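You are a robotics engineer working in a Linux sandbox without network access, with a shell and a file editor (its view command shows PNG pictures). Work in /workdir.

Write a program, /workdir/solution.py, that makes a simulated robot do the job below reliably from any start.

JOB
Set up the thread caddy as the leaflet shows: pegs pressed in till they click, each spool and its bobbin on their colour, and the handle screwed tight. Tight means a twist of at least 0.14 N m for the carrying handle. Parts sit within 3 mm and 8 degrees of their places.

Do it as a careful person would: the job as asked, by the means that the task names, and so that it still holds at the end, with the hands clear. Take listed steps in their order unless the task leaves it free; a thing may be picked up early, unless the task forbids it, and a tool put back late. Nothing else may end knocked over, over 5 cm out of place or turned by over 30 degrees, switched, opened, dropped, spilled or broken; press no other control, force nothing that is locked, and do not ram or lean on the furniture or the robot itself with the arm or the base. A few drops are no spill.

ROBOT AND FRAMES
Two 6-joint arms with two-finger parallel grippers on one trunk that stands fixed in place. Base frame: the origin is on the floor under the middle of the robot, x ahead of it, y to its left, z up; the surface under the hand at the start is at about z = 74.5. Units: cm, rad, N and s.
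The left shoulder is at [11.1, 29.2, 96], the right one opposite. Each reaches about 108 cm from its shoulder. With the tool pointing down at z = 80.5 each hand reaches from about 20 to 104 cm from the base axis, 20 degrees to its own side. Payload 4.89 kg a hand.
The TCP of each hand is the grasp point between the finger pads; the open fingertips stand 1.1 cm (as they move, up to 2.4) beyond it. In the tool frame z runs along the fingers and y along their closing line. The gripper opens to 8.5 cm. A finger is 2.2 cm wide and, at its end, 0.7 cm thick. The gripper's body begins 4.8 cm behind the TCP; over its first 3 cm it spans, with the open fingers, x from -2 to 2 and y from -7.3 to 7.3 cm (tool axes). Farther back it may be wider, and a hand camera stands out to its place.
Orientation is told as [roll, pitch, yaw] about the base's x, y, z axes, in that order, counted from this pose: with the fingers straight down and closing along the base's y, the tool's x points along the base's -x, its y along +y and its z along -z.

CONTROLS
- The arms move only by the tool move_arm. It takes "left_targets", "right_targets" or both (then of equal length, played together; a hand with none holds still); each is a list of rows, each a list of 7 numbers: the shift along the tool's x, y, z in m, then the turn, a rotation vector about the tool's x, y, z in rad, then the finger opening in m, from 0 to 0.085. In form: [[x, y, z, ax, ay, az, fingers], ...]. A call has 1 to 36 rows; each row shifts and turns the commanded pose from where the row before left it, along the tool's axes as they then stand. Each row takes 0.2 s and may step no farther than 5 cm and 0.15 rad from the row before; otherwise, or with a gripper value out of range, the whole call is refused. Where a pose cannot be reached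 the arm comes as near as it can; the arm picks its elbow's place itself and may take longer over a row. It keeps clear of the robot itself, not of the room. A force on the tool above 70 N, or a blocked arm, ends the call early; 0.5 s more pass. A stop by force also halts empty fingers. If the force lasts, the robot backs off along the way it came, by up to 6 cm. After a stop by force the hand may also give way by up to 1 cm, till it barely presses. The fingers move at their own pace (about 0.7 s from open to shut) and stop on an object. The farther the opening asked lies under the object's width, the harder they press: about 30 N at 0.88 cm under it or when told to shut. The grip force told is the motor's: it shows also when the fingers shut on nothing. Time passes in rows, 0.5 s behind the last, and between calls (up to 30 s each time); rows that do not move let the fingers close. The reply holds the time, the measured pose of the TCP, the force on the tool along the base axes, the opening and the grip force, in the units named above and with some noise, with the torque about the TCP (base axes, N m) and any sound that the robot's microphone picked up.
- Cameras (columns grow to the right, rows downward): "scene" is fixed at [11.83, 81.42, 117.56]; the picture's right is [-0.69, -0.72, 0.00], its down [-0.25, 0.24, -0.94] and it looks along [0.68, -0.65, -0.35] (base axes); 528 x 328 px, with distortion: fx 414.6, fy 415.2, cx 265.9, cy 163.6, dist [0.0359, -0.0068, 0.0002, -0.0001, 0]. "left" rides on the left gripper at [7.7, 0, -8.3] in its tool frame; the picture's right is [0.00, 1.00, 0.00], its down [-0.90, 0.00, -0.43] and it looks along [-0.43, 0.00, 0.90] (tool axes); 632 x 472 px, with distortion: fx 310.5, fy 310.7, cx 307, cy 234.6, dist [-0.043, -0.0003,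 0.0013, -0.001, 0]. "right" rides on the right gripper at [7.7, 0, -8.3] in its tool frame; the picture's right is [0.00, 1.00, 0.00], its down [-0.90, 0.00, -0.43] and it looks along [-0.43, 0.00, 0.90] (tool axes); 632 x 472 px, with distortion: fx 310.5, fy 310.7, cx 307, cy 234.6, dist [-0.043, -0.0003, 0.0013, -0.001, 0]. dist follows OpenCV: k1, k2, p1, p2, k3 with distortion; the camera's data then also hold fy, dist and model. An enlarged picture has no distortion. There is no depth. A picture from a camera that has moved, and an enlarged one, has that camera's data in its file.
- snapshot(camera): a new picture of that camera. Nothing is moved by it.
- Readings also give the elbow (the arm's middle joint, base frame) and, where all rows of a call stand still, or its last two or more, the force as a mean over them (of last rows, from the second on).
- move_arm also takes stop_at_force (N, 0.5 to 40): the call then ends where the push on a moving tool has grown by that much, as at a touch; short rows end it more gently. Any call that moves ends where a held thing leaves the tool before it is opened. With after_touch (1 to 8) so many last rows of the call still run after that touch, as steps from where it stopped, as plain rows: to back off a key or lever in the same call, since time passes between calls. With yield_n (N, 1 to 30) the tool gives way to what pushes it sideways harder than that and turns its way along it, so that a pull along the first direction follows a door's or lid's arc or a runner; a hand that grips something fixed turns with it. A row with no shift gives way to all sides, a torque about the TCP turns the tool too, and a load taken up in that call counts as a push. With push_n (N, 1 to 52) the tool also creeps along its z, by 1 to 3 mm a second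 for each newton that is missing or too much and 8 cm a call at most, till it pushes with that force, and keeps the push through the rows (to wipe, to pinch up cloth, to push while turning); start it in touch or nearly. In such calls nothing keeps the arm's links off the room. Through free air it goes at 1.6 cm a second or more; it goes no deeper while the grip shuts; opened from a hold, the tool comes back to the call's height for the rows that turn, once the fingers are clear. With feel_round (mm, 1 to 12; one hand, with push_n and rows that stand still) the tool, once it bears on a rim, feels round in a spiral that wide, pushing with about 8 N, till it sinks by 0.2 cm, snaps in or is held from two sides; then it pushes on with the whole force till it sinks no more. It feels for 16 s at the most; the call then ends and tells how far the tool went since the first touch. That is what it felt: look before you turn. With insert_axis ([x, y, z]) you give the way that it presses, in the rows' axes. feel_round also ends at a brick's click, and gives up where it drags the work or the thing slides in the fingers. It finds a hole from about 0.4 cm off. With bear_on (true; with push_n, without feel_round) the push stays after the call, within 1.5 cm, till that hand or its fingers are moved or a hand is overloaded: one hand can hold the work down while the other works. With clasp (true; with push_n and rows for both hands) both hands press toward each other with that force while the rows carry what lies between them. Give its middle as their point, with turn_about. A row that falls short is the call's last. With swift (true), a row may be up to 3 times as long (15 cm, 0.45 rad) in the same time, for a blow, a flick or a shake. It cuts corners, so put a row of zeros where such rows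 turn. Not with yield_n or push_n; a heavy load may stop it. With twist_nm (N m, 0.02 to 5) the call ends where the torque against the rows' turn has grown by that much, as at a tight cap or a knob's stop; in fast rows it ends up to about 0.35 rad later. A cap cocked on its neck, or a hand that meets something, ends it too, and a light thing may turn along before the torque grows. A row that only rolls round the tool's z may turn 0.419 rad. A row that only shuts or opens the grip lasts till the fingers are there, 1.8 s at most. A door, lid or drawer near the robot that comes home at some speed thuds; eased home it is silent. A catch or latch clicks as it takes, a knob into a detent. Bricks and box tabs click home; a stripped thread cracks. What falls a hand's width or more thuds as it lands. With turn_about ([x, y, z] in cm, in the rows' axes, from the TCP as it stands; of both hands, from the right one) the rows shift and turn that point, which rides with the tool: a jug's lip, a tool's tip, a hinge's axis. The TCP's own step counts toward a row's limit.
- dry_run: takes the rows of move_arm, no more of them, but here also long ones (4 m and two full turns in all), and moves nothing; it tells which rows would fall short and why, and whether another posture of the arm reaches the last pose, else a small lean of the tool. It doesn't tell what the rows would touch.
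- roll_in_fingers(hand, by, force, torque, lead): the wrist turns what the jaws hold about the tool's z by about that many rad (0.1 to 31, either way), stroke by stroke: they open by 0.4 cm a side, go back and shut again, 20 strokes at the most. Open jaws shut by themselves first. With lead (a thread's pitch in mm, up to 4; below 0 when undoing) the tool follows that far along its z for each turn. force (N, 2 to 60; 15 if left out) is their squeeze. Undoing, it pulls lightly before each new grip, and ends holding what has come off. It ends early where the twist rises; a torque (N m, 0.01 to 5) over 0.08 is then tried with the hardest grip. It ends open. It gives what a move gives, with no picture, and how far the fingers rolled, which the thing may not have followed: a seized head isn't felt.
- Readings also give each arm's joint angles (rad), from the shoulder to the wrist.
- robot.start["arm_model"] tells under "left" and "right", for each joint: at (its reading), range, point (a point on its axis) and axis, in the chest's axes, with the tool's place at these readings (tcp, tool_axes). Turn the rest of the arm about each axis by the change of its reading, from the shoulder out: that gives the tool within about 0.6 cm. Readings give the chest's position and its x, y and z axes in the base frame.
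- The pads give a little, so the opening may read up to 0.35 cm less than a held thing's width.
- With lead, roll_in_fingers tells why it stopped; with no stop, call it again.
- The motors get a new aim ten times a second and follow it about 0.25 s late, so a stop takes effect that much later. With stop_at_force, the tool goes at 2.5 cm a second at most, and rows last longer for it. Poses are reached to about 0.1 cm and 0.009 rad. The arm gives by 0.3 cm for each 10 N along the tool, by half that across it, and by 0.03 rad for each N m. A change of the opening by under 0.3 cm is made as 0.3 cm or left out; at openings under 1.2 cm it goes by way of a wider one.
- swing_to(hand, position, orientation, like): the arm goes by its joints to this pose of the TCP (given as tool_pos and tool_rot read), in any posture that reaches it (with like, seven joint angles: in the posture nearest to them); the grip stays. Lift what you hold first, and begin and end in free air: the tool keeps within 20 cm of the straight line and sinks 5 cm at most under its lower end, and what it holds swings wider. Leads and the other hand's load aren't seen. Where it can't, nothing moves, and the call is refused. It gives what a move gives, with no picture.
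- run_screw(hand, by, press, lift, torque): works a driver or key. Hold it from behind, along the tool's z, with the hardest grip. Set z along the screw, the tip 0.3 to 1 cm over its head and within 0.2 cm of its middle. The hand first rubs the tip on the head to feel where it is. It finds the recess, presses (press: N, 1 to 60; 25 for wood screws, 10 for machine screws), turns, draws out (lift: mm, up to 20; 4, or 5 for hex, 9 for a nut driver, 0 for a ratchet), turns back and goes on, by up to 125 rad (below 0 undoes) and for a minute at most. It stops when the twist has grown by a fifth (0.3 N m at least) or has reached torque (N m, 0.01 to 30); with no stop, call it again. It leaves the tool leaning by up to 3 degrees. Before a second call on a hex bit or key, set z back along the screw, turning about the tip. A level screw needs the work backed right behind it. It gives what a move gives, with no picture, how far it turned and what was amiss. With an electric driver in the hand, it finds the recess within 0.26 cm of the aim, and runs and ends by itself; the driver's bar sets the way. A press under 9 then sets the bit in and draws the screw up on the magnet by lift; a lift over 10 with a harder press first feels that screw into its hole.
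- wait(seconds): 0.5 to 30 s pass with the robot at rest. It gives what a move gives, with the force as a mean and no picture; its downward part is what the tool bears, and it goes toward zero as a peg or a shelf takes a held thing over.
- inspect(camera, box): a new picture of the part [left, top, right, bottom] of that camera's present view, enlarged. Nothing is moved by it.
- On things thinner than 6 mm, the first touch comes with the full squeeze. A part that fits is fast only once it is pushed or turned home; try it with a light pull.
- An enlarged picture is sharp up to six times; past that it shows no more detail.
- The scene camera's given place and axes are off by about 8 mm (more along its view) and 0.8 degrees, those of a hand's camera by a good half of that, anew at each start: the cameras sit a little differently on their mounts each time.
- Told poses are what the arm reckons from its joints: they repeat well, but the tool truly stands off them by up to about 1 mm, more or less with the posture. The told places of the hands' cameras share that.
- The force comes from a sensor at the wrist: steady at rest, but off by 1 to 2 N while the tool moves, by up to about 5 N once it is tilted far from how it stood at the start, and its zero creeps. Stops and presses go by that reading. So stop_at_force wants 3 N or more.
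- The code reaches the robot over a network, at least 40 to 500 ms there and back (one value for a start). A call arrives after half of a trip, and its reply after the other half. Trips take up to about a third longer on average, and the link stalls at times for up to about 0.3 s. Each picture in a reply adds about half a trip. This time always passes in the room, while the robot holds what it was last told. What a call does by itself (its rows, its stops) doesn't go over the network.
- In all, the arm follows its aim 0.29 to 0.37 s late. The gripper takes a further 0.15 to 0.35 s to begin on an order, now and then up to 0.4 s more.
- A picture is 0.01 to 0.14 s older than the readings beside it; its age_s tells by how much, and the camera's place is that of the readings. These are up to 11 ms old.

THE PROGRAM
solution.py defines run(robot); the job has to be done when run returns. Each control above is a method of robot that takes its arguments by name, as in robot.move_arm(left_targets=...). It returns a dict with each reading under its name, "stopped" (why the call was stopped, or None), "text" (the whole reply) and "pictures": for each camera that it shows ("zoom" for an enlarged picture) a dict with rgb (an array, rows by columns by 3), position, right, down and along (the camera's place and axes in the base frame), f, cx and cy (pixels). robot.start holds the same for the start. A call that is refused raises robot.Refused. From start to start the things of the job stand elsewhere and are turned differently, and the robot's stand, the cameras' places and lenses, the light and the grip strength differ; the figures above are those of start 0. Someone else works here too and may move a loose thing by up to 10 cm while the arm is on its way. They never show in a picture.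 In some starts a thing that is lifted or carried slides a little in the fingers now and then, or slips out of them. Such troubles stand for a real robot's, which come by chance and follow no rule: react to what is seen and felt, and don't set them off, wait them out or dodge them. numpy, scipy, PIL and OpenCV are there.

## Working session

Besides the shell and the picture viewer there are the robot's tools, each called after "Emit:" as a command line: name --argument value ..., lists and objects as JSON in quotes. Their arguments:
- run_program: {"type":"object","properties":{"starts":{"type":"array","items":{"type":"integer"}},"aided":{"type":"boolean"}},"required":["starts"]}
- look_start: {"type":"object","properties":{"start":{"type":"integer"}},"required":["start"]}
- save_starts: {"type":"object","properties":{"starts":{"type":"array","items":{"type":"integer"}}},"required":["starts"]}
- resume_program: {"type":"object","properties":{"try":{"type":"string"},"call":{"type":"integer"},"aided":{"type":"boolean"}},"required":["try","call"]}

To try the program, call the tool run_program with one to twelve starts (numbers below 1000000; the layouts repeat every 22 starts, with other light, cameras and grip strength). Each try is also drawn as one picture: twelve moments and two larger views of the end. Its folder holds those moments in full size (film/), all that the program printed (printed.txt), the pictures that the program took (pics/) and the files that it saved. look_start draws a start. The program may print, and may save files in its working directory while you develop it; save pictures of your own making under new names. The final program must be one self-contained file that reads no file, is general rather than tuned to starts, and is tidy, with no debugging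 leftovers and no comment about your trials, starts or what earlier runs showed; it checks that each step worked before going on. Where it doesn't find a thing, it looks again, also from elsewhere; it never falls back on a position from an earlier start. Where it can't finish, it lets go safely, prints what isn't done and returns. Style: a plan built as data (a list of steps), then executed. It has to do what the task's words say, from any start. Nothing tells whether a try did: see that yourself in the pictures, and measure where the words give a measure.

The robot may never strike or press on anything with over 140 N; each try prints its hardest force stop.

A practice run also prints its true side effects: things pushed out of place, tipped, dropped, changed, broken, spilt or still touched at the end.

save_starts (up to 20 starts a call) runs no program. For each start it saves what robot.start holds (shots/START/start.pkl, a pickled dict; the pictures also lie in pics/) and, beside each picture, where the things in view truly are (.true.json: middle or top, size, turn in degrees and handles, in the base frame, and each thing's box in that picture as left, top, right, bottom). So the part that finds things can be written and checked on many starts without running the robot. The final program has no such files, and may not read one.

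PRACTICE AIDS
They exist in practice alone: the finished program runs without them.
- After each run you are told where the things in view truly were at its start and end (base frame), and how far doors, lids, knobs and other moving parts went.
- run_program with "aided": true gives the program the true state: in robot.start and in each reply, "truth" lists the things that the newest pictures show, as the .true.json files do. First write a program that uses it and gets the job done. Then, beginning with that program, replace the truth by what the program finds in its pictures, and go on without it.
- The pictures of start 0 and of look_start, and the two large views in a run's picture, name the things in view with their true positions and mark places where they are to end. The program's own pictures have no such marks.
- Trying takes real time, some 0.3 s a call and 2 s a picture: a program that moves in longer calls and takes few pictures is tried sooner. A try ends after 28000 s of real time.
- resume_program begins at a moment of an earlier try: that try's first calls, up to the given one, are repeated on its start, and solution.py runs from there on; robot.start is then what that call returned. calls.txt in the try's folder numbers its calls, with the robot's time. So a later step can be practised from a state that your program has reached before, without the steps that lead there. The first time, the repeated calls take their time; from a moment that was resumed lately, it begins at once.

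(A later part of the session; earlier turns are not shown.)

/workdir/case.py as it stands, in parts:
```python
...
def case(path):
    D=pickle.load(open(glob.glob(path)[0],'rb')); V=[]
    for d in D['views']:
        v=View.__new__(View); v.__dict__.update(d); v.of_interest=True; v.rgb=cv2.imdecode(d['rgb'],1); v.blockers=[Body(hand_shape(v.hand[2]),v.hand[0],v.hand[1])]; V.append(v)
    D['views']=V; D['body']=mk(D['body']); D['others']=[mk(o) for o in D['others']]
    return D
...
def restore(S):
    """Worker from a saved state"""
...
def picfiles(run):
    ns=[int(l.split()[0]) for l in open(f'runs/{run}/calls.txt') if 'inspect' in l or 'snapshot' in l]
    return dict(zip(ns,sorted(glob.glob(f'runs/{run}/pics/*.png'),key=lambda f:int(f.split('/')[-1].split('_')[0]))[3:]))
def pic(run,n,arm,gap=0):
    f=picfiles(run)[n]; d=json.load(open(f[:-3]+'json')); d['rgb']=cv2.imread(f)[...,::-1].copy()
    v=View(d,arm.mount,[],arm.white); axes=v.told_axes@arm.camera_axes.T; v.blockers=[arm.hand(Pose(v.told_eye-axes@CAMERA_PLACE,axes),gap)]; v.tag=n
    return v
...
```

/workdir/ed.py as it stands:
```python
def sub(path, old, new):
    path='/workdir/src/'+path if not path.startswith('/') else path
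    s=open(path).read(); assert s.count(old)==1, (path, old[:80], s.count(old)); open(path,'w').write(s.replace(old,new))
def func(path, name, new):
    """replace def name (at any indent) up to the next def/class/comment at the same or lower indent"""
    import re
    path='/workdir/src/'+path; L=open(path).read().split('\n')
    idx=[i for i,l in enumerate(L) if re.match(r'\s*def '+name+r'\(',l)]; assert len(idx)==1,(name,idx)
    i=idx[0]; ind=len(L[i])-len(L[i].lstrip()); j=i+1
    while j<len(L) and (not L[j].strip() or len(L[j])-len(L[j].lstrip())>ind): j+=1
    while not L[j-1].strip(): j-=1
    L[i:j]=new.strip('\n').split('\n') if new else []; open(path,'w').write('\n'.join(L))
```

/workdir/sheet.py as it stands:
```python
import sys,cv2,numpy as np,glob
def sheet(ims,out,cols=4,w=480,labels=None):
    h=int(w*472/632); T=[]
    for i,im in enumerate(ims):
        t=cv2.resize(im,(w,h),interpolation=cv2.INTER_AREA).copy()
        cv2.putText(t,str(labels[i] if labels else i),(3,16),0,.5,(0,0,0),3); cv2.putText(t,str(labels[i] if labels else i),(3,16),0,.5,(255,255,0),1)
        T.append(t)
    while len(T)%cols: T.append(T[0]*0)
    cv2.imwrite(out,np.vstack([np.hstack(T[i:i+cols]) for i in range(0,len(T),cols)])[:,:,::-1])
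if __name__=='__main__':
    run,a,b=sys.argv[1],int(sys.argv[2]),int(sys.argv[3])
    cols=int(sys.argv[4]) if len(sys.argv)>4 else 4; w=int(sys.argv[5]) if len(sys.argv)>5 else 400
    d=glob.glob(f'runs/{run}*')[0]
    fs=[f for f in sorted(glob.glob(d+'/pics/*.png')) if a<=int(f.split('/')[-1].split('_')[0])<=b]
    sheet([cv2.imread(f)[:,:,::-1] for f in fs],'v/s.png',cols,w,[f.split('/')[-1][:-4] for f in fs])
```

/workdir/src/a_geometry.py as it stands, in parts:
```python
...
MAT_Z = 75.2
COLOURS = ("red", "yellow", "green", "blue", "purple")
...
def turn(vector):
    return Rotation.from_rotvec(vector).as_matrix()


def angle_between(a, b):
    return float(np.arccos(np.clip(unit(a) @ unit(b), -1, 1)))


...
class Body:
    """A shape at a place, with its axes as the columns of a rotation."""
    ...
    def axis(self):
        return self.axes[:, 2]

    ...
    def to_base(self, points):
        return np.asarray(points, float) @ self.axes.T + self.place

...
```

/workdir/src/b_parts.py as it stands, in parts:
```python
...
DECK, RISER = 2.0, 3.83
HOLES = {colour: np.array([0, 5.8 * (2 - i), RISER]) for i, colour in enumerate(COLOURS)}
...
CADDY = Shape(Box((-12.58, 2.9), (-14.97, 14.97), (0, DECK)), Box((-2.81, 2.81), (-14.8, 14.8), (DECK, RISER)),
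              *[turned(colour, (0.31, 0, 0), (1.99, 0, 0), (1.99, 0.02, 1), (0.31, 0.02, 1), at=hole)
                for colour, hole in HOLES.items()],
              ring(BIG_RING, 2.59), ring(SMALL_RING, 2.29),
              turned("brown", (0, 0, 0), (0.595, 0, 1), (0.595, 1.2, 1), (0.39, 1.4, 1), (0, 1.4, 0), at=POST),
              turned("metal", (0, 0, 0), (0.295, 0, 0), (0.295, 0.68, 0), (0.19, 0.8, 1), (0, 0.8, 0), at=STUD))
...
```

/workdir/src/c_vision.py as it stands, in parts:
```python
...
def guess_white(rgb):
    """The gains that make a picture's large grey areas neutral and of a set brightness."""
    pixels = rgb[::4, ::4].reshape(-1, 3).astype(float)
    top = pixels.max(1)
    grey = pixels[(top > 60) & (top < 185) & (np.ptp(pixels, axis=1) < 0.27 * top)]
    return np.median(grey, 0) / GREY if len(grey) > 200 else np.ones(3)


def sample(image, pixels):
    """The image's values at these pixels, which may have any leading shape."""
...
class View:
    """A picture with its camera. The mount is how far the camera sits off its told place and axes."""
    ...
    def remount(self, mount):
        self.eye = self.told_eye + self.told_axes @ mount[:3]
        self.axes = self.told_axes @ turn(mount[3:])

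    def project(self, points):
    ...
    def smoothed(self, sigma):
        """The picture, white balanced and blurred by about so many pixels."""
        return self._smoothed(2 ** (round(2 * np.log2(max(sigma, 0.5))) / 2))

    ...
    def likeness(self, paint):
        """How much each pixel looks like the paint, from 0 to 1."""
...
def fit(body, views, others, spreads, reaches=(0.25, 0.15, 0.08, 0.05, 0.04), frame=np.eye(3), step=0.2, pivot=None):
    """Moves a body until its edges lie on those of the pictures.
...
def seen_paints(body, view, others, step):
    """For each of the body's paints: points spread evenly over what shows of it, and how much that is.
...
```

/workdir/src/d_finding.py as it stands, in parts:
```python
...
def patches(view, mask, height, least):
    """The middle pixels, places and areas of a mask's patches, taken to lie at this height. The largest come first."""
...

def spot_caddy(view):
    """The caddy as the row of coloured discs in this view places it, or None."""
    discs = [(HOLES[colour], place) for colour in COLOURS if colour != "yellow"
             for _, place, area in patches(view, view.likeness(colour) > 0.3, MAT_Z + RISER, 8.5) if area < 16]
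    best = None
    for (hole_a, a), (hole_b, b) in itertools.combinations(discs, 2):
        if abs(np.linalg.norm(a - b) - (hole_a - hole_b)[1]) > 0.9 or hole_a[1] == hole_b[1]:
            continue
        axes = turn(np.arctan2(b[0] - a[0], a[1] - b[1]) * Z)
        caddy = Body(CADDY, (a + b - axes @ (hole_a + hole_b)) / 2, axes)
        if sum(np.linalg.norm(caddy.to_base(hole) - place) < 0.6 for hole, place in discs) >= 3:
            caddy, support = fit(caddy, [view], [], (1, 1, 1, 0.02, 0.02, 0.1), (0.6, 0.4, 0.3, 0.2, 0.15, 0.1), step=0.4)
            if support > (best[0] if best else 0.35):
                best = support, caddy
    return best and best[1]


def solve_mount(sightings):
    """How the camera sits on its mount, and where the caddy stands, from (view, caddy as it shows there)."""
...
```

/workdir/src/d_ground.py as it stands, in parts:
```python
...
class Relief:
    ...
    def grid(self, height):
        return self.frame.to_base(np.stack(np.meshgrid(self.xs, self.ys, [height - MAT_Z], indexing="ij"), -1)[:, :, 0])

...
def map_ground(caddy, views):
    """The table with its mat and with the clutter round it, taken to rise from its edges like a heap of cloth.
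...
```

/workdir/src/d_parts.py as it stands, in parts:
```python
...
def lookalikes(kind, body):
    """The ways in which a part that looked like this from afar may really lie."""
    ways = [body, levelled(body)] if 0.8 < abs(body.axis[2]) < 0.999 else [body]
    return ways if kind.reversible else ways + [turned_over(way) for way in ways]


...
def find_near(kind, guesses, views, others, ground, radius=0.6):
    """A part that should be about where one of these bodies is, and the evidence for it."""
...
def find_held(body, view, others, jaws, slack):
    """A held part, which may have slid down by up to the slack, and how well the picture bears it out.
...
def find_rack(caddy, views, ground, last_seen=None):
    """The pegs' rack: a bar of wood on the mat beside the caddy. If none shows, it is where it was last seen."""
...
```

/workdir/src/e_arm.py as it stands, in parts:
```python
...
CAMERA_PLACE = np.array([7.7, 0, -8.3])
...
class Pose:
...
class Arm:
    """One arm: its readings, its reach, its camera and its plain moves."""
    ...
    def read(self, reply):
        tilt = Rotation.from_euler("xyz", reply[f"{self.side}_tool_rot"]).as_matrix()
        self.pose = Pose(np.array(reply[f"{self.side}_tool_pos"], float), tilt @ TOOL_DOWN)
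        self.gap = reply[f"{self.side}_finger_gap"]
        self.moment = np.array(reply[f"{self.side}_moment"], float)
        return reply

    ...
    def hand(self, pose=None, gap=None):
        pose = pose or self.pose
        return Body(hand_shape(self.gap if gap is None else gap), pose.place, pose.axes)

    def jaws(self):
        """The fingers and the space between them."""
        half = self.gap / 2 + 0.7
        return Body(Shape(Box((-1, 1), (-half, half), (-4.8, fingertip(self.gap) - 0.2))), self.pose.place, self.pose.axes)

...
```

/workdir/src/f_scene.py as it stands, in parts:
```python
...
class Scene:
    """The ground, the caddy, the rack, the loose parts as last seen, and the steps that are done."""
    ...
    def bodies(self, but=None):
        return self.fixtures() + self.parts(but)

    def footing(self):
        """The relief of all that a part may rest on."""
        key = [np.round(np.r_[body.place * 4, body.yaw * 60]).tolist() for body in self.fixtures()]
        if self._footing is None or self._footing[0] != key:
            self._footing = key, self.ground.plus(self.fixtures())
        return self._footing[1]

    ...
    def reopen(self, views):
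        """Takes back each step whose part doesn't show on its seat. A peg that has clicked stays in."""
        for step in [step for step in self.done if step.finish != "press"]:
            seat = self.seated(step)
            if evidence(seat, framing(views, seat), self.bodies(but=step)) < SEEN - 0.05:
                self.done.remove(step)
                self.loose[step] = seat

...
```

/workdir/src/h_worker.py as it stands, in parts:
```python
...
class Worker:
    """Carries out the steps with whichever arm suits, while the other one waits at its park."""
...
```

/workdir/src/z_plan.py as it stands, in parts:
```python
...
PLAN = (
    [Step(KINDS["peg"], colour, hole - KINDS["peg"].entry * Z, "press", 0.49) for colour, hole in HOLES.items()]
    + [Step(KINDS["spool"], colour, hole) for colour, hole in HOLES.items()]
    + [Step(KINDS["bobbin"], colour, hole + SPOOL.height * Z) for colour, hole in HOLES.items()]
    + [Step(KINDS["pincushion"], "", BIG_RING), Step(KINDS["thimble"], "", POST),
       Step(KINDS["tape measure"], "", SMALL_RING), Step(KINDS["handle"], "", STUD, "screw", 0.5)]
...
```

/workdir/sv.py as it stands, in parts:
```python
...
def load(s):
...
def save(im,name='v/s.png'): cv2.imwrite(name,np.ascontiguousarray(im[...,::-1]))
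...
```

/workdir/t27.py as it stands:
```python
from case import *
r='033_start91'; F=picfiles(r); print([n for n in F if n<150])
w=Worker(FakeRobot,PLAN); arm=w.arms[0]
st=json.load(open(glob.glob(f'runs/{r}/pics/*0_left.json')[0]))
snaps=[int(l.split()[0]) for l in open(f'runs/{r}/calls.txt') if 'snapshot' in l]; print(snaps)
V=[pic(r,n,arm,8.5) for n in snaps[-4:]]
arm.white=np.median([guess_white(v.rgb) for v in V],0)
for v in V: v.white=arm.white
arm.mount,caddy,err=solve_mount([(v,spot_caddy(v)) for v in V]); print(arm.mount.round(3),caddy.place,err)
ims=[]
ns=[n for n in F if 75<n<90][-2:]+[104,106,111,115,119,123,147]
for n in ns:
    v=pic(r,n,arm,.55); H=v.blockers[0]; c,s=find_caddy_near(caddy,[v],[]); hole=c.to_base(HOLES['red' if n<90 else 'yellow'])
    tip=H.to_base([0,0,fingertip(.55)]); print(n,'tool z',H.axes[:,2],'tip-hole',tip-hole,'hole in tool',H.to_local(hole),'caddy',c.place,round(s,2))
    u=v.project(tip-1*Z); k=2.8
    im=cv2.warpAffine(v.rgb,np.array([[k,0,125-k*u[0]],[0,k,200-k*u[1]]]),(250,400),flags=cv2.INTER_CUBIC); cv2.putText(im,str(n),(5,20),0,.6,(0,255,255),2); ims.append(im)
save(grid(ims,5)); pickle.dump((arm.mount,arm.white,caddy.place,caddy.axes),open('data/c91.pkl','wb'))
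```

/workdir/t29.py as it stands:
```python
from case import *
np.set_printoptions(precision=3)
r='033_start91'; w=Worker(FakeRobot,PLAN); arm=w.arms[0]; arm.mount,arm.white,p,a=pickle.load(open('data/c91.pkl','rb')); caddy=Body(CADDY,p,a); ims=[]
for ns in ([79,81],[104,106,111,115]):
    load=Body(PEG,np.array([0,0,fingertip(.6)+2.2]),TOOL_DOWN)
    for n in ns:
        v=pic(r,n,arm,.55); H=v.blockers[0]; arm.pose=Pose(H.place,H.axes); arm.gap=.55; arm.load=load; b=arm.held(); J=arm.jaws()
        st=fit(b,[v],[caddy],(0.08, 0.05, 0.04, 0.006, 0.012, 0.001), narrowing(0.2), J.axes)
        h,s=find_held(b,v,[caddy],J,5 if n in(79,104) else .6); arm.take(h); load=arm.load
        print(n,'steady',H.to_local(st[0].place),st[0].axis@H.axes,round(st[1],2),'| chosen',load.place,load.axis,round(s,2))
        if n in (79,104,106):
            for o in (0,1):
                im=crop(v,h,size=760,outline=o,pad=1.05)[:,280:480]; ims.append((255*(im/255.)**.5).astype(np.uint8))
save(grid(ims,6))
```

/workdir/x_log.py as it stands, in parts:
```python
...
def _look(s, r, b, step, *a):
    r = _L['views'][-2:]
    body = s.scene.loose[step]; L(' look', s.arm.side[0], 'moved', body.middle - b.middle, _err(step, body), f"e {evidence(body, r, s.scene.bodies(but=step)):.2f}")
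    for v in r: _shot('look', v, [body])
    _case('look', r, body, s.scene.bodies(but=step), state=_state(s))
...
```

```bash
cd /workdir && export OMP_NUM_THREADS=1 OPENBLAS_NUM_THREADS=1 && python - <<'E'
s=open('case.py').read()
s=s.replace("v.told_eye-axes@CAMERA_PLACE","v.told_eye-axes@([7.7,-.115,-8.28] if arm.side=='left' else [7.735,.08,-8.395])")
open('case.py','w').write(s)
E
python t29.py; python t27.py | tail -9; python t29.py >/dev/null
```

```text
79 steady [-0.118  0.031  4.632] [ 0.007  0.003 -1.   ] 0.45 | chosen [-0.118  0.031  4.632] [ 0.007  0.003 -1.   ] 0.45
81 steady [-0.116  0.068  4.64 ] [ 0.004 -0.002 -1.   ] 0.49 | chosen [-0.116  0.068  4.64 ] [ 0.004 -0.002 -1.   ] 0.49
104 steady [0.015 0.099 4.64 ] [-0.005 -0.006 -1.   ] 0.44 | chosen [0.015 0.099 4.64 ] [-0.005 -0.006 -1.   ] 0.44
106 steady [-0.055  0.107  4.63 ] [-0.002 -0.007 -1.   ] 0.45 | chosen [0.027 0.092 4.225] [-0.005 -0.005 -1.   ] 0.48
111 steady [0.019 0.067 4.23 ] [-0.006 -0.002 -1.   ] 0.5 | chosen [0.019 0.067 4.23 ] [-0.006 -0.002 -1.   ] 0.5
115 steady [0.    0.017 4.236] [-0.01  -0.012 -1.   ] 0.65 | chosen [0.    0.017 4.236] [-0.01  -0.012 -1.   ] 0.65
79 tool z [-0.  0. -1.] tip-hole [0.08 0.01 8.68] hole in tool [ 0.07 -0.04 11.13] caddy [87.17  3.16 75.2 ] 0.94
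81 tool z [-0.01  0.01 -1.  ] tip-hole [-0.12  0.05  3.18] hole in tool [-0.16 -0.04  5.62] caddy [87.17  3.15 75.2 ] 0.89
104 tool z [-0. -0. -1.] tip-hole [-0.06  0.11  8.69] hole in tool [-0.1  -0.02 11.14] caddy [87.19  3.13 75.2 ] 0.94
106 tool z [-0.04  0.05 -1.  ] tip-hole [ 0.19 -0.05  2.78] hole in tool [ 0.   -0.12  5.23] caddy [87.22  3.19 75.2 ] 0.79
111 tool z [-0.04  0.04 -1.  ] tip-hole [ 0.23 -0.08  3.12] hole in tool [ 0.03 -0.1   5.57] caddy [87.17  3.18 75.2 ] 0.82
115 tool z [-0.05  0.06 -1.  ] tip-hole [ 0.39 -0.2   3.02] hole in tool [ 0.18 -0.13  5.49] caddy [87.19  3.18 75.2 ] 0.82
119 tool z [-0.06  0.07 -1.  ] tip-hole [ 0.26 -0.11  3.13] hole in tool [-0.01 -0.12  5.59] caddy [87.22  3.18 75.2 ] 0.82
123 tool z [-0.07  0.06 -1.  ] tip-hole [ 0.37 -0.15  3.12] hole in tool [ 0.07 -0.12  5.59] caddy [87.18  3.18 75.2 ] 0.82
147 tool z [-0.06  0.05 -1.  ] tip-hole [ 0.54 -0.53  3.11] hole in tool [0.51 0.05 5.61] caddy [87.18  3.17 75.2 ] 0.82
```

View /workdir/v/s.png

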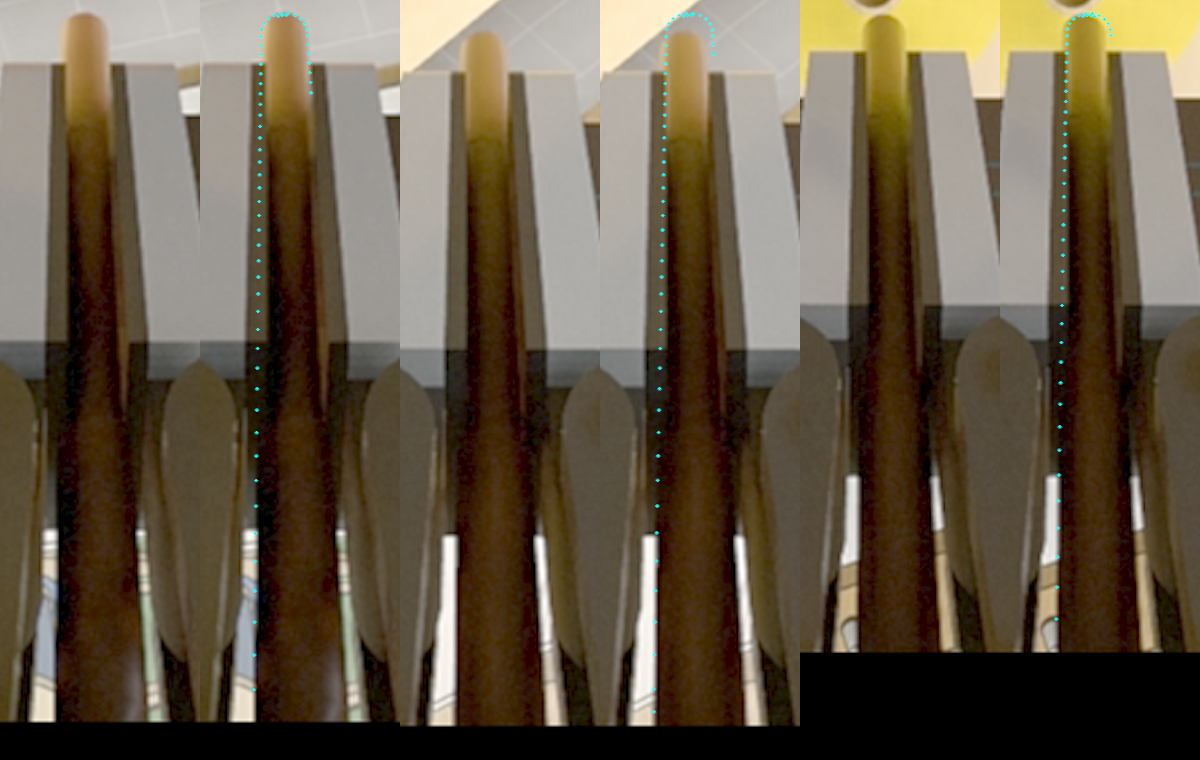

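```bash
cd /workdir && export OMP_NUM_THREADS=1 OPENBLAS_NUM_THREADS=1 && cat > t31.py <<'E'
from case import *
np.set_printoptions(precision=3)
def calib(r,side):
    F=picfiles(r); arm=Worker(FakeRobot,PLAN).arms[side=='right']
    snaps=[n for n in (int(l.split()[0]) for l in open(f'runs/{r}/calls.txt') if 'snapshot' in l) if side in F[n]][-4:]
    V=[pic(r,n,arm,8.5) for n in snaps]; arm.white=np.median([guess_white(v.rgb) for v in V],0)
    for v in V: v.white=arm.white
    arm.mount,caddy,err=solve_mount([(v,spot_caddy(v)) for v in V]); return arm,caddy
if __name__=='__main__':
  ims=[]
  for r,n in (('033_start91',79),('033_start91',104),('033_start89',0),('033_start98',0),('033_start108',0),('033_start109',0)):
    arm,caddy=calib(r,'left'); F=picfiles(r); n=n or list(F)[8+16+4]
    v=pic(r,n,arm,.55); H=v.blockers[0]; print(r,n,arm.mount,H.axes[:,2])
    ys=np.arange(-1.25,1.25,.0125); row=[]
    for x,zs in ((0,np.arange(6,2.5,-.0125)),(1.1,np.arange(3,-2,-.0125))):
        P=np.stack(np.broadcast_arrays(x,ys[None],zs[:,None]),-1); im=sample(v.rgb,v.project(H.to_base(P))).copy(); im[::10,[100-24,100+24,100-76,100+76]]=(0,255,255); row.append(im)
    ims.append(np.vstack(row))
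  save(grid(ims,6))
E
python t31.py
```

```text
033_start91 79 [-0.06  -0.387  1.768 -0.006 -0.004 -0.006] [-0.     0.001 -1.   ]
033_start91 104 [-0.06  -0.387  1.768 -0.006 -0.004 -0.006] [-0.    -0.004 -1.   ]
033_start89 55 [-0.044 -0.268  0.18   0.001 -0.003  0.005] [-0.02   0.21  -0.977]
033_start98 59 [ 0.106  0.249  0.037 -0.001 -0.002 -0.002] [ 0.006 -0.004 -1.   ]
033_start108 59 [-0.087  0.345  0.752 -0.008 -0.006  0.   ] [-0.002 -0.003 -1.   ]
033_start109 59 [-0.656 -0.437  0.353  0.002 -0.003  0.007] [-0.001 -0.004 -1.   ]
```

View /workdir/v/s.png

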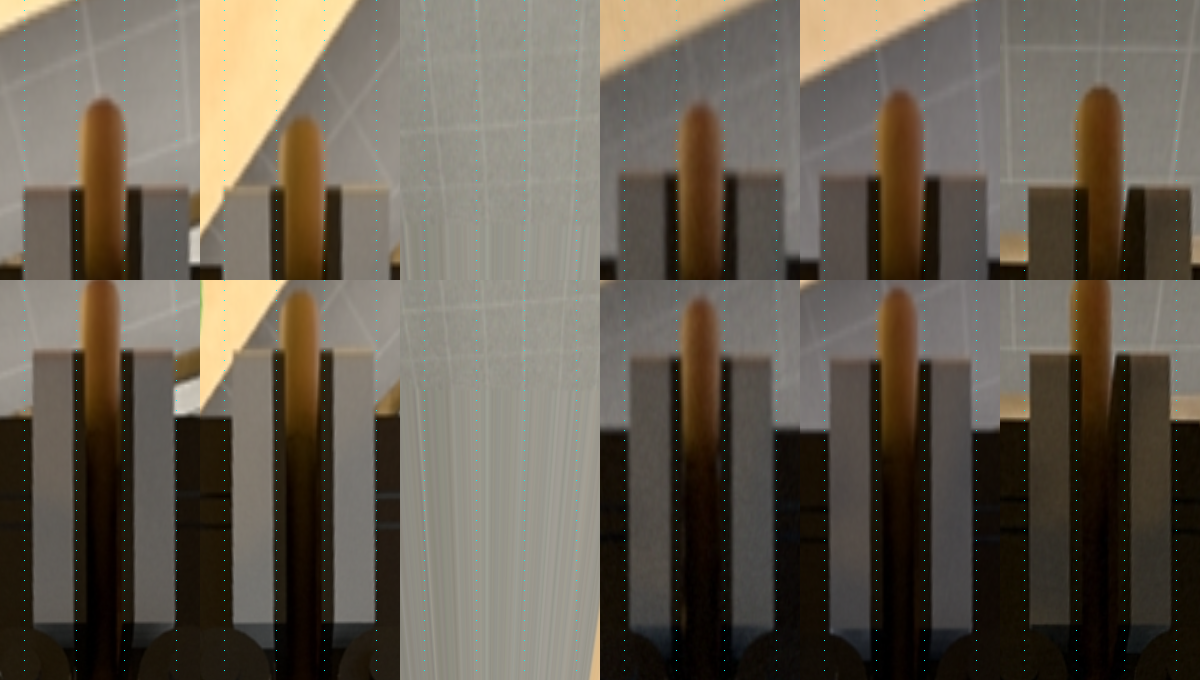

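```bash
cd /workdir && export OMP_NUM_THREADS=1 OPENBLAS_NUM_THREADS=1 && cat tl.py; cat dev.py | head -20; cat > mkcal.py <<'E'
from case import *
out=[]
for d in sorted(glob.glob('runs/02[2578]*')+glob.glob('runs/033*')):
    r=d[5:]
    if not glob.glob(d+'/calls.txt') or not glob.glob(d+'/pics/*.png'): continue
    F=picfiles(r); snaps=[int(l.split()[0]) for l in open(f'runs/{r}/calls.txt') if 'snapshot' in l]; snaps=snaps[len(snaps)%4:]
    for k in range(0,len(snaps),4): out.append((r,'right' in F[snaps[k]],snaps[k:k+4]))
pickle.dump(out,open('data/cals.pkl','wb')); print(len(out))
E
python mkcal.py
```

```text
"""upright vs flipped evidence in saved looks"""
from case import *
import multiprocessing as mp
def one(f):
    try: D=case(f)
    except Exception as e: return None
    st=D.get('step')
    if st is None or st<15 or st>17 or 'state' not in D: return None
    sc=restore(D['state']).scene; k=PLAN[st].kind; b=D['body']; V=D['views']; o=D['others']; g=sc.footing()
    if abs(b.axis[2])<.9: return None
    b=head_up(b); out=[]
    for h in (b,turned_over(b)):
        r,e=find_near(k,[h],V,o,g); out.append(f"{e:.2f} p{paint_match(r,V,o).ravel()}" if r else 'none')
    t=[t for n,t in D['truth'].items() if k.name.split()[0] in n]
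    return f"{k.name[:4]} {f[5:-9]} up {out[0]} | flip {out[1]} {t[0].get('tilt') if t else ''}"
if __name__=='__main__':
    cv2.setNumThreads(1)
    with mp.Pool(2) as p: R=[r for r in p.imap(one,sorted(glob.glob('runs/02[1-9]*/*_look.pkl'))) if r]
    print('\n'.join(sorted(R)))
import glob,pickle,numpy as np,cv2,sys,json
def source(): return ''.join(open(f).read() for f in sorted(glob.glob('/workdir/src/*.py')))
exec(compile(source(),'built','exec'),globals())
from sheet import sheet
def draw(view,bodies,others=(),im=None,col=(0,255,255),step=.1,scale=1):
    im=view.rgb.copy() if im is None else im
    for b in bodies:
        P,_=seen_edges(b,view,[o for o in list(bodies)+list(others) if o is not b],step)
        for u in (view.project(P)+.5)*scale-.5: cv2.circle(im,(int(round(u[0]*8)),int(round(u[1]*8))),8,col,-1,cv2.LINE_AA,3)
    return im
74
```

```bash
cd /workdir && export OMP_NUM_THREADS=1 OPENBLAS_NUM_THREADS=1 && cat > tc.py <<'E'
"""calibration under large synthetic mount offsets"""
from case import *
import multiprocessing as mp
def solve(V):
    S=[(v,s) for v,s in zip(V,map(spot_caddy,V)) if s]
    return (len(S),*solve_mount(S)) if len(S)>=3 else (len(S),np.zeros(6),None,9)
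def one(a):
    k,(r,side,ns)=a; arm=Worker(FakeRobot,PLAN).arms[side]; rng=np.random.default_rng(k)
    V=[pic(r,n,arm,8.5) for n in ns]; white=np.median([guess_white(v.rgb) for v in V],0)
    for v in V: v.white=white
    n,m,c,e=solve(V); out=[(n,e)]
    for v in V: v.remount(m); v.true=v.eye,v.axes
    for z in (-2.2,2.2):
        q=np.r_[rng.normal(0,.5,2),z,rng.normal(0,.01,3)]
        for v in V:
            v.told_axes=v.true[1]@turn(q[3:]).T; v.told_eye=v.true[0]-v.told_axes@q[:3]; v.remount(np.zeros(6))
        n,m2,c2,e=solve(V); out.append((n,e))
    return r,side,m,out
if __name__=='__main__':
    cv2.setNumThreads(1)
    with mp.Pool(2) as p: R=p.map(one,list(enumerate(pickle.load(open('data/cals.pkl','rb')))))
    A=np.array([o for *_,o in R]); print('missed views',(4-A[...,0]).sum(0),'median',np.median(A[...,1],0).round(4).tolist(),'max',A[...,1].max(0).round(3).tolist(),'>.04',(A[...,1]>.04).sum(0),'>.08',(A[...,1]>.08).sum(0))
    M=np.array([m for _,_,m,_ in R])
    if len(sys.argv)>1: np.save('data/m0.npy',M)
    else: print('change',np.sort(np.abs(M-np.load('data/m0.npy'))[:,:3].max(1))[-8:].round(3).tolist())
E
python tc.py base; cat > e14.py <<'E'
from ed import *
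func('d_finding.py','spot_caddy','''
def spot_caddy(view):
    """The caddy as the row of coloured discs in this view places it, or None. Their spacing tells how far off it is."""
    discs = [(HOLES[colour], place - view.eye) for colour in COLOURS if colour != "yellow"
             for _, place, area in patches(view, view.likeness(colour) > 0.3, MAT_Z + RISER, 8) if area < 19]
    best = None
    for (hole_a, a), (hole_b, b) in itertools.combinations(discs, 2):
        scale = (hole_a - hole_b)[1] / np.linalg.norm(a - b)
        if abs(scale - 1) > 0.18:
            continue
        axes = turn(np.arctan2(b[0] - a[0], a[1] - b[1]) * Z)
        caddy = Body(CADDY, view.eye + (scale * (a + b) - axes @ (hole_a + hole_b)) / 2, axes)
        if sum(np.linalg.norm(caddy.to_base(hole) - view.eye - scale * ray) < 0.6 for hole, ray in discs) >= 3:
            caddy, support = fit(caddy, [view], [], (1, 1, 1, 0.02, 0.02, 0.1), (0.6, 0.4, 0.3, 0.2, 0.15, 0.1), step=0.4)
            if support > (best[0] if best else 0.35):
                best = support, caddy
    return best and best[1]
''')
E
python e14.py; python tc.py
```

```text
missed views [  2. 196. 210.] median [0.0153, 9.0, 9.0] max [0.176, 9.0, 9.0] >.04 [ 2 70 74] >.08 [ 1 69 71]
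missed views [0. 0. 0.] median [0.015, 0.0153, 0.0161] max [0.033, 0.032, 0.034] >.04 [0 0 0] >.08 [0 0 0]
change [0.001, 0.001, 0.001, 0.001, 0.005, 0.023, 0.215, 0.821]
```

```bash
cd /workdir && export OMP_NUM_THREADS=1 OPENBLAS_NUM_THREADS=1; cat > t32.py <<'E'
from case import *
for d in sorted(glob.glob('shots/*/start.pkl')):
    st=pickle.load(open(d,'rb'))
    class R: start=st
    o=[]
    for side in('left','right'):
        a=Arm(R,side); p=st['pictures'][side]; c=spot_caddy(View(p,blockers=[a.hand()],white=guess_white(p['rgb']))); o.append(c and c.place.round(1))
    print(d.split('/')[1],*o,end=' | ')
E
python t32.py; cat > th.py <<'E'
"""find_held on saved load cases"""
from case import *
import multiprocessing as mp
def one(f):
    D=case(f); v=D['views'][0]; b=D['body']; arm=Worker(FakeRobot,PLAN).arms[0]; arm.pose=Pose(*v.hand[:2]); arm.gap=v.hand[2]
    h,s=find_held(b,v,D['others'],arm.jaws(),D['slack'])
    return f,(PLAN[D['step']].kind.name,(h.place-b.place)@arm.pose.axes,(h.place-b.place)[2],angle_between(h.axis,b.axis),s)
if __name__=='__main__':
    cv2.setNumThreads(1)
    with mp.Pool(2) as p: R=dict(p.map(one,sorted(glob.glob('runs/02[2-8]*/*_load.pkl')),20))
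    print(len(R))
    if len(sys.argv)>1:
        pickle.dump(R,open('data/held0.pkl','wb'))
        for f,(k,d,up,a,s) in R.items():
            if up>.12 or a>.03: print(f[5:-9],k,d,f'{up:.2f} a{a:.3f} s{s:.2f}')
    else:
        R0=pickle.load(open('data/held0.pkl','rb'))
        for f,(k,d,up,a,s) in R.items():
            if np.abs(d-R0[f][1]).max()>.04: print(f[5:-9],k,R0[f][1],f'a{R0[f][3]:.3f} s{R0[f][4]:.2f} ->',d,f'a{a:.3f} s{s:.2f}')
E
echo; python th.py base | tail -70
```

```text
0 None [82.4 13.  74.4] | 1 [84.3  8.3 74.8] [83.9  9.1 76.5] | 10 None [75.2 13.7 74.6] | 11 None [79.1 -5.4 75.5] | 12 None [85.4 10.8 75.9] | 13 None [ 76.3 -11.5  76. ] | 14 None [ 84.8 -12.3  75.2] | 15 [86.7 -2.2 75.7] [86.7 -2.  75.1] | 16 [74.1 11.3 75.6] [74.2 12.  74.2] | 17 [84.7 10.5 76.2] [85.1 10.6 75.5] | 18 [67.8 -8.2 76.2] [68.5 -8.  75.7] | 19 None [82.3 10.7 75.5] | 2 [70.4  3.6 74.1] [69.5  3.9 76.3] | 20 None [73.9  6.5 75.4] | 21 [68.5 20.  74.5] [68.5 19.8 75.4] | 22 [82.7 12.6 75.6] [82.2 12.7 74.8] | 23 None [84.3  7.7 74.7] | 3 [87.2  3.2 75.9] [86.8  2.8 75.7] | 4 None [69.6 19.5 75.8] | 5 [ 69.  -11.2  75.7] [ 68.7 -11.4  75.4] | 6 [ 67.2 -21.7  75.9] [ 67.5 -21.   75.2] | 7 None [ 80.4 -15.9  76. ] | 8 None [ 71.7 -11.9  75.2] | 9 None [84.9 13.2 75.4] | 91 None None | 
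1211
022_start22/0311 spool [-0.23  0.02 -0.41] 0.41 a0.003 s0.84
022_start42/0178 peg [ 0.13 -0.04 -0.75] 0.75 a0.015 s0.37
022_start46/0145 peg [0.17 0.08 0.67] -0.67 a0.032 s0.74
022_start46/0204 peg [0.14 0.03 0.79] -0.79 a0.045 s0.74
022_start46/0219 peg [ 0.18 -0.15  1.11] -1.12 a0.039 s0.59
022_start46/0273 peg [-0.06 -0.    0.8 ] -0.80 a0.062 s0.70
022_start46/0283 peg [-0.1   0.    1.04] -1.04 a0.044 s0.37
022_start47/0506 tape measure [-0.02  0.03 -0.12] 0.12 a0.004 s0.82
023_start16/0532 peg [-0.66  0.   -0.25] 0.64 a0.012 s0.68
023_start16/0548 peg [-0.12 -0.02 -0.26] 0.27 a0.033 s0.68
023_start16/0555 peg [-0.33 -0.07 -0.37] 0.49 a0.005 s0.46
024_start2/0567 tape measure [-0.05  0.04 -0.14] 0.14 a0.009 s0.85
025_start73/0058 peg [-0.08 -0.   -0.31] 0.31 a0.006 s0.62
025_start79/0208 spool [-0.11  0.03 -0.61] 0.61 a0.007 s0.81
025_start79/0466 tape measure [-0.03  0.01 -0.12] 0.12 a0.007 s0.87
027_start80/0118 peg [-0.01  0.07 -0.42] 0.42 a0.006 s0.52
027_start81/0440 tape measure [-0.07 -0.02 -0.12] 0.12 a0.006 s0.81
027_start82/0512 tape measure [ 0.06  0.01 -0.13] 0.13 a0.005 s0.83
027_start90/0250 spool [ 0.03 -0.01  0.07] -0.07 a0.034 s0.68
027_start90/0509 thimble [ 0.02 -0.03 -0.3 ] 0.30 a0.009 s0.75
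027_start90/0529 tape measure [ 0.03 -0.03 -0.12] 0.12 a0.005 s0.82
```

```bash
cd /workdir && for a in 022_start22:311 025_start73:58 025_start79:208 027_start80:118 027_start90:509; do echo "-- $a"; grep -v -e ' caddy' -e there runs/${a%:*}/log.txt | grep -B2 -A4 " load ${a#*:} " | cut -c1-130; done
```

```text
-- 022_start22:311
626s  look l moved [-0.02  0.01  0.  ]  e 0.78
638s  fetched l[0.1 h0.0 p0.0/0.0 q0.1/0.0] lean 0.00 gap 3.01
641s  load 311 shift(tool) [-0.22  0.02 -0.41] turn [0.001, -0.003] sup 0.85 
644s  load 313 shift(tool) [ 0.02 -0.05  0.08] turn [0.0, -0.001] sup 0.84 
660s    call 316 move {'stop_a': 7} z 83.07 F [ 0.1 -1.   0.8] Mz 0.01 gap 2.96 TOUCH 
661s  seated, off [-0.08  0.04  0.02]
665s  done 
-- 025_start73:58
108s  look r moved [-0.02 -0.02 -0.45]  e 0.88
108s  pick r[0.0 h0.0 p0.0/0.0 q0.0/0.0] lean 0.00 grip 4.1,1.9 at [-19.4   9.    3.8] ax [-0.  0.  1.] z 79.74
123s  load 58 shift(tool) [-0.1  -0.01 -0.31] turn [0.0, 0.005] sup 0.59 
126s  load 60 shift(tool) [-0.    0.02 -0.01] turn [0.002, 0.011] sup 0.54 
132s    call 62 move {'stop_a': 7} z 82.42 F [0.1 0.  1.2] Mz -0.01 gap 0.61 TOUCH 
134s  seated, off [0.05 0.03 0.48]
144s    call 68 move {'stop_a': 5} z 88.4 F [-0.3  0.4  1.2] Mz -0.01 gap 0.0 TOUCH 
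-- 025_start79:208
422s  look l moved [-0.02  0.05  0.  ]  e 0.92
422s  pick l[0.0 h0.0 p0.0/0.0 q0.0/0.0] lean 0.00 grip 4.2,2.2 at [-19.1  14.    2.2] ax [-0. -0.  1.] z 79.56
437s  load 208 shift(tool) [-0.12  0.02 -0.61] turn [-0.004, 0.006] sup 0.82 
440s  load 210 shift(tool) [-0.02 -0.03 -0.01] turn [-0.001, 0.001] sup 0.80 
456s    call 213 move {'stop_a': 7} z 82.8 F [ 0.1 -0.9 -0.1] Mz 0.03 gap 2.96 TOUCH 
458s  seated, off [ 0.02 -0.01  0.04]
462s  done 
-- 027_start80:118
197s  look r moved [-0.03  0.06 -0.36]  e 0.88
197s  pick r[0.1 h0.0 p0.1/0.0 q0.0/0.0] lean 0.00 grip 4.1,1.9 at [-19.3  -0.1   3.8] ax [-0. -0.  1.] z 79.79
210s  load 118 shift(tool) [-0.02  0.04 -0.41] turn [-0.006, 0.002] sup 0.58 
214s  load 120 shift(tool) [0.07 0.02 0.02] turn [-0.001, 0.002] sup 0.67 
219s    call 122 move {'stop_a': 7} z 82.34 F [-0.2 -0.4  1.8] Mz 0.03 gap 0.61 TOUCH 
220s  seated, off [-0.03  0.01  0.53]
230s    call 128 move {'stop_a': 5} z 88.36 F [ 0.1 -0.1  2.6] Mz 0.01 gap 0.0 TOUCH 
-- 027_start90:509
1022s  look r moved [-0.03 -0.02  0.  ]  e 0.88
1022s  pick r[0.1 h0.0 p0.1/0.0 q0.0/0.0] lean 0.00 grip 1.4,1.05 at [  2.8 -21.1   1.1] ax [-0. -0.  1.] z 77.99
1036s  load 509 shift(tool) [ 0.03 -0.03 -0.3 ] turn [0.001, -0.009] sup 0.77 
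1039s  load 511 shift(tool) [-0.04 -0.01 -0.03] turn [0.0, 0.006] sup 0.82 
1045s    call 513 move {'stop_a': 7} z 79.71 F [0.4 0.  0.9] Mz 0.0 gap 1.83 TOUCH 
1046s  seated, off [-0.01 -0.01  0.08]
1050s  done 
```

```bash
cd /workdir && export OMP_NUM_THREADS=1 OPENBLAS_NUM_THREADS=1; cat > t33.py <<'E'
from case import *
W={}
for r,side,ns in pickle.load(open('data/cals.pkl','rb')):
    F=picfiles(r); ims=[cv2.imread(F[n])[...,::-1] for n in ns]; w=np.median([guess_white(i) for i in ims],0)
    g=ims[1].astype(np.float32).mean(2); hp=g-cv2.GaussianBlur(g,(0,0),1.2)
    W[r,side]=np.r_[w.mean(),w[0]/w[1],w[2]/w[1],1.48*np.median(abs(hp)),np.percentile(abs(hp),99.5)]
A=np.array(list(W.values())); K=list(W); print(len(A),'mean',A.mean(0),'std',A.std(0).round(3).tolist())
for j,n in enumerate(('gain','r/g','b/g','noise','sharp')):
    o=np.argsort(A[:,j]); print(n,[(K[i][0][:3]+K[i][0][9:]+'lr'[K[i][1]],round(A[i,j].item(),2)) for i in np.r_[o[:3],o[-3:]]])
E
python t33.py; cat tf.py
```

```text
72 mean [ 1.03  1.04  0.95  1.68 31.64] std [0.087, 0.037, 0.031, 0.449, 8.869]
gain [('02820l', 0.86), ('02566r', 0.87), ('02792r', 0.89), ('02247r', 1.21), ('03391l', 1.23), ('02781r', 1.25)]
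r/g [('02790l', 0.94), ('03395l', 0.96), ('02785l', 0.97), ('02247r', 1.11), ('02792r', 1.11), ('0285r', 1.12)]
b/g [('02245l', 0.87), ('02222l', 0.9), ('02242r', 0.9), ('02579r', 1.0), ('02785r', 1.0), ('02579l', 1.01)]
noise [('02570l', 0.98), ('02246r', 1.04), ('02781l', 1.05), ('0287l', 2.58), ('02246l', 2.59), ('02238r', 2.76)]
sharp [('03398l', 17.31), ('03391r', 18.22), ('02820l', 18.66), ('02245r', 52.9), ('02810l', 54.5), ('02821l', 55.67)]
from cstat import *
import time,multiprocessing as mp
np.set_printoptions(precision=2,suppress=True,linewidth=200)
def one(s):
    S=load(s); t=time.time(); V=S['left_tiles']+S['right_tiles']; c=S['left_caddy']
    g=map_ground(c,V); rack=find_rack(c,V,g); g2=g.plus([c,rack]); g2.limits=g.limits; t1=time.time()-t
    pegs=[fit(Body(PEG,rack.to_base(h)-RACK_DEPTH*Z),V,[rack],(.1,.1,.01,.02,.02,.02))[0] for h in RACK_HOLES]
    pe=[evidence(p,framing(V,p),[rack]) for p in pegs]
    TB={(k,b.colour):(b,tl) for k,b,tl in truth_bodies(S)}
    known=list(pegs); out=[]; found={}
    for k in KINDS.values():
        if k.name=='peg': continue
        for col in (COLOURS if 'thread' in k.paints else ['']):
            t0=time.time(); b,e=find_part(k,col,V,[c,rack],known,g2); dt=time.time()-t0
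            tb=TB.get((k.name.split()[0],col)); nm=k.name[:3]+col[:1]
            if b is None: out.append(f'!{nm} none'); continue
            known.append(b); found[k.name,col]=(b.place,b.axes); tilt=np.degrees(np.arccos(abs(b.axis[2]) if k.reversible else b.axis[2]))
            d=np.linalg.norm(b.middle-tb[0].middle) if tb else 0; dtl=abs(tilt-min(tb[1],180-tb[1])) if tb else 0
            if d>.25 or dtl>4 or e<.66 or dt>8: out.append(f"{'!' if d>.4 or dtl>8 else ''}{nm} e{e:.2f} d{d:.2f} t{tilt:.0f}/{tb[1] if tb else ''} {dt:.0f}s")
    pickle.dump(dict(found=found,rack=(rack.place,rack.axes),pegs=[(p.place,p.axes) for p in pegs],heights=g.heights,limits=g.limits,caddy=(c.place,c.axes),start={k:v for k,v in S['start'].items()}),open(f'data/world{s}.pkl','wb'))
    return f"{s} {t1:.0f}/{time.time()-t:.0f}s rack{c.to_local(rack.place)[:2]} pegs{min(pe):.2f} "+' | '.join(out)
if __name__=='__main__':
    cv2.setNumThreads(1)
    with mp.Pool(2) as p:
        for r in p.imap(one,[int(a) for a in sys.argv[1:]] or range(22)): print(r,flush=True)
```

```bash
cd /workdir && export OMP_NUM_THREADS=1 OPENBLAS_NUM_THREADS=1 && cat > ts.py <<'E'
"""camera stress on saved runs"""
from case import *
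import multiprocessing as mp, time
ST=dict(bright=(1.40,1.04,.95,0),dark=(.74,1.04,.95,0),warm=(1.12,1.15,.86,0),cool=(1.12,.92,1.07,0),blur=(1.0,1.04,.95,.9))
def one(a):
    r,name=a; g,rg,bg,bl=ST[name]; want=np.array([rg,1,bg]); want*=g/want.mean(); F=picfiles(r); rng=np.random.default_rng(0)
    def tr(im,old):
        im=im.astype(np.float32)*(want/old).astype(np.float32)
        if bl: im=cv2.GaussianBlur(im,(0,0),bl)+rng.normal(0,4.5,im.shape)
        return np.clip(im+.5,0,255).astype(np.uint8)
    new={}; out=[]
    for rr,side,ns in pickle.load(open('data/cals.pkl','rb')):
        if rr==r:
            arm=Worker(FakeRobot,PLAN).arms[side]; V=[pic(r,n,arm,8.5) for n in ns]; old=np.median([guess_white(v.rgb) for v in V],0)
            for v in V: v.rgb=tr(v.rgb,old)
            w=np.median([guess_white(v.rgb) for v in V],0); new[side]=(old,w)
            for v in V: v.white=w
            S=[(v,s) for v,s in zip(V,map(spot_caddy,V)) if s]
            if len(S)<4 or solve_mount(S)[2]>.04: out.append(f'!cal {len(S)}')
    def get(f):
        D=case(f)
        for v in D['views']:
            old,w=min(new.values(),key=lambda x:np.abs(x[0]-v.white).sum()); v.rgb=tr(v.rgb,old); v.white=w
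        return D
    sv=sorted(glob.glob(f'runs/{r}/*_survey.pkl')); D=get(sv[0]); ref=restore(D['state']).scene; V=D['views']
    sc=Scene(PLAN,ref.caddy); sc.ground=map_ground(sc.caddy,V); sc.rack=find_rack(sc.caddy,V,sc.ground)
    if np.abs(sc.ground.limits-ref.ground.limits).max()>.7: out.append(f'!limits {sc.ground.limits.ravel()}')
    if not sc.rack or np.linalg.norm(sc.rack.place-ref.rack.place)>.3: out.append('!rack')
    for st,e in sc.read(V).items():
        d=np.linalg.norm(sc.loose[st].middle-ref.loose[st].middle) if e and st in ref.loose else 99
        if d>.8: out.append(f'{st.name} d{d:.1f} e{e:.2f}')
    es=[]
    for f in sorted(glob.glob(f'runs/{r}/*_look.pkl')):
        D=get(f); k=PLAN[D['step']]; s=restore(D['state']).scene; b,e=find_near(k.kind,lookalikes(k.kind,D['body']),D['views'],D['others'],s.footing()); es.append(e)
        if e<.56 or np.linalg.norm(b.middle-D['body'].middle)>.5 or (not k.kind.reversible and b.axis@D['body'].axis<0): out.append(f'LOOK {k.name} e{e:.2f}')
    D=get(sv[-1]); s=restore(D['state']).scene; n=list(s.done); s.reopen(D['views'])
    out+=[f'REOPEN {k.name}' for k in n if k not in s.done]
    return f"{r} {name} look{np.median(es):.2f}/{min(es):.2f} "+' | '.join(out)
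if __name__=='__main__':
    cv2.setNumThreads(1)
    with mp.Pool(2) as p:
        for x in p.imap(one,[(f'027_start{s}',n) for n in (sys.argv[1:] or ST) for s in (80,81,83,85,92)]): print(x,flush=True)
E
timeout 560 python ts.py
```

```text
027_start80 bright look0.81/0.55 !rack | green spool d99.0 e0.00 | purple spool d99.0 e0.00 | peg of the yellow hole d13.4 e0.77 | peg of the green hole d24.3 e0.60 | peg of the blue hole d99.0 e0.00 | peg of the purple hole d99.0 e0.00 | LOOK green spool e0.56 | LOOK tape measure e0.55
027_start81 bright look0.79/0.43 green spool d99.0 e0.00 | purple spool d99.0 e0.00 | LOOK green spool e0.56 | LOOK tape measure e0.43
027_start83 bright look0.82/0.27 !rack | green spool d99.0 e0.00 | peg of the red hole d13.5 e0.74 | peg of the yellow hole d99.0 e0.00 | peg of the green hole d99.0 e0.00 | peg of the blue hole d99.0 e0.00 | peg of the purple hole d99.0 e0.00 | LOOK green spool e0.56 | LOOK tape measure e0.27 | REOPEN tape measure
027_start85 bright look0.81/0.58 !rack | red spool d99.0 e0.00 | green spool d99.0 e0.00 | blue spool d99.0 e0.00 | peg of the red hole d9.0 e0.80 | peg of the yellow hole d4.5 e0.77 | peg of the green hole d15.9 e0.61 | peg of the blue hole d99.0 e0.00 | peg of the purple hole d99.0 e0.00
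027_start92 bright look0.78/0.00 !rack | tape measure d99.0 e0.00 | blue spool d99.0 e0.00 | peg of the red hole d9.0 e0.79 | peg of the yellow hole d13.2 e0.76 | peg of the green hole d4.5 e0.73 | peg of the blue hole d99.0 e0.00 | peg of the purple hole d99.0 e0.00 | LOOK tape measure e0.00 | REOPEN tape measure
027_start80 dark look0.89/0.70 
027_start81 dark look0.86/0.73 
027_start83 dark look0.89/0.74 
027_start85 dark look0.89/0.71 
027_start92 dark look0.89/0.71 
027_start80 warm look0.84/0.57 green spool d99.0 e0.00
027_start81 warm look0.84/0.59 
```

```bash
cd /workdir && export OMP_NUM_THREADS=1 OPENBLAS_NUM_THREADS=1; cat > t34.py <<'E'
from case import *
np.set_printoptions(precision=0)
for s in (80,83,85,92,81):
    D=case(sorted(glob.glob(f'runs/027_start{s}/*_survey.pkl'))[0]); sc=restore(D['state']).scene; V=D['views']; print(s,[(v.white*100) for v in (V[0],V[-1])])
    for nm,b in (('rack',sc.rack),('spool',sc.loose[PLAN[7]]),('tape',sc.loose[PLAN[17]]),('yel',sc.loose[PLAN[6]]),('pin',sc.loose[PLAN[15]])):
        P={}
        for v in V:
            for paint,pts,area in seen_paints(b,v,[o for o in sc.bodies() if o is not b],.25): P.setdefault(paint,[]).append(sample(v.smoothed(1),v.project(pts)))
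        for k,x in P.items():
            x=np.concatenate(x); x=x[np.argsort(x[:,0])]; print('  ',nm,k,np.median(x[len(x)//2:],0),end='')
    print()
E
python t34.py
```

```text
80 [array([109., 104., 101.]), array([107., 105., 100.])]
   rack wood [206. 190. 158.]   spool green [50. 82. 36.]   spool wood [222. 210. 182.]   tape printed [165. 117. 129.]   tape metal [219. 218. 225.]   tape pink [214. 142. 175.]   yel yellow [121. 101.  15.]   yel wood [225. 214. 186.]   pin brown [56. 31. 15.]   pin cushion [164.  56.  75.]
83 [array([110., 101.,  93.]), array([107.,  97.,  88.])]
   rack wood [212. 198. 164.]   spool green [ 68. 107.  51.]   spool wood [228. 215. 183.]   tape metal [220. 221. 227.]   tape pink [214. 148. 178.]   tape printed [177. 115. 137.]   yel yellow [167. 142.  27.]   yel wood [223. 212. 180.]   pin brown [66. 36. 14.]   pin cushion [177.  53.  77.]
85 [array([112., 115., 112.]), array([112., 114., 114.])]
   rack wood [204. 188. 156.]   spool green [41. 82. 38.]   spool wood [214. 199. 170.]   tape metal [215. 208. 211.]   tape pink [211. 139. 167.]   tape printed [172. 121. 133.]   yel yellow [122. 105.  24.]   yel wood [210. 198. 170.]   pin brown [56. 32. 18.]   pin cushion [165.  63.  82.]
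92 [array([99., 92., 84.]), array([99., 89., 80.])]
   rack wood [214. 199. 163.]   spool green [44. 80. 24.]   spool wood [223. 207. 170.]   tape metal [250. 258. 266.]   tape pink [247. 165. 203.]   tape printed [193. 124. 152.]   yel yellow [155. 134.  24.]   yel wood [230. 218. 183.]   pin brown [58. 31.  6.]   pin cushion [168.  48.  71.]
81 [array([114., 111., 102.]), array([132., 127., 117.])]
   rack wood [193. 179. 149.]   spool green [51. 91. 41.]   spool wood [210. 199. 174.]   tape metal [193. 200. 213.]   tape pink [193. 136. 166.]   tape printed [159. 109. 127.]   yel yellow [155. 133.  31.]   yel wood [209. 197. 172.]   pin brown [63. 38. 19.]   pin cushion [176.  72.  92.]
```

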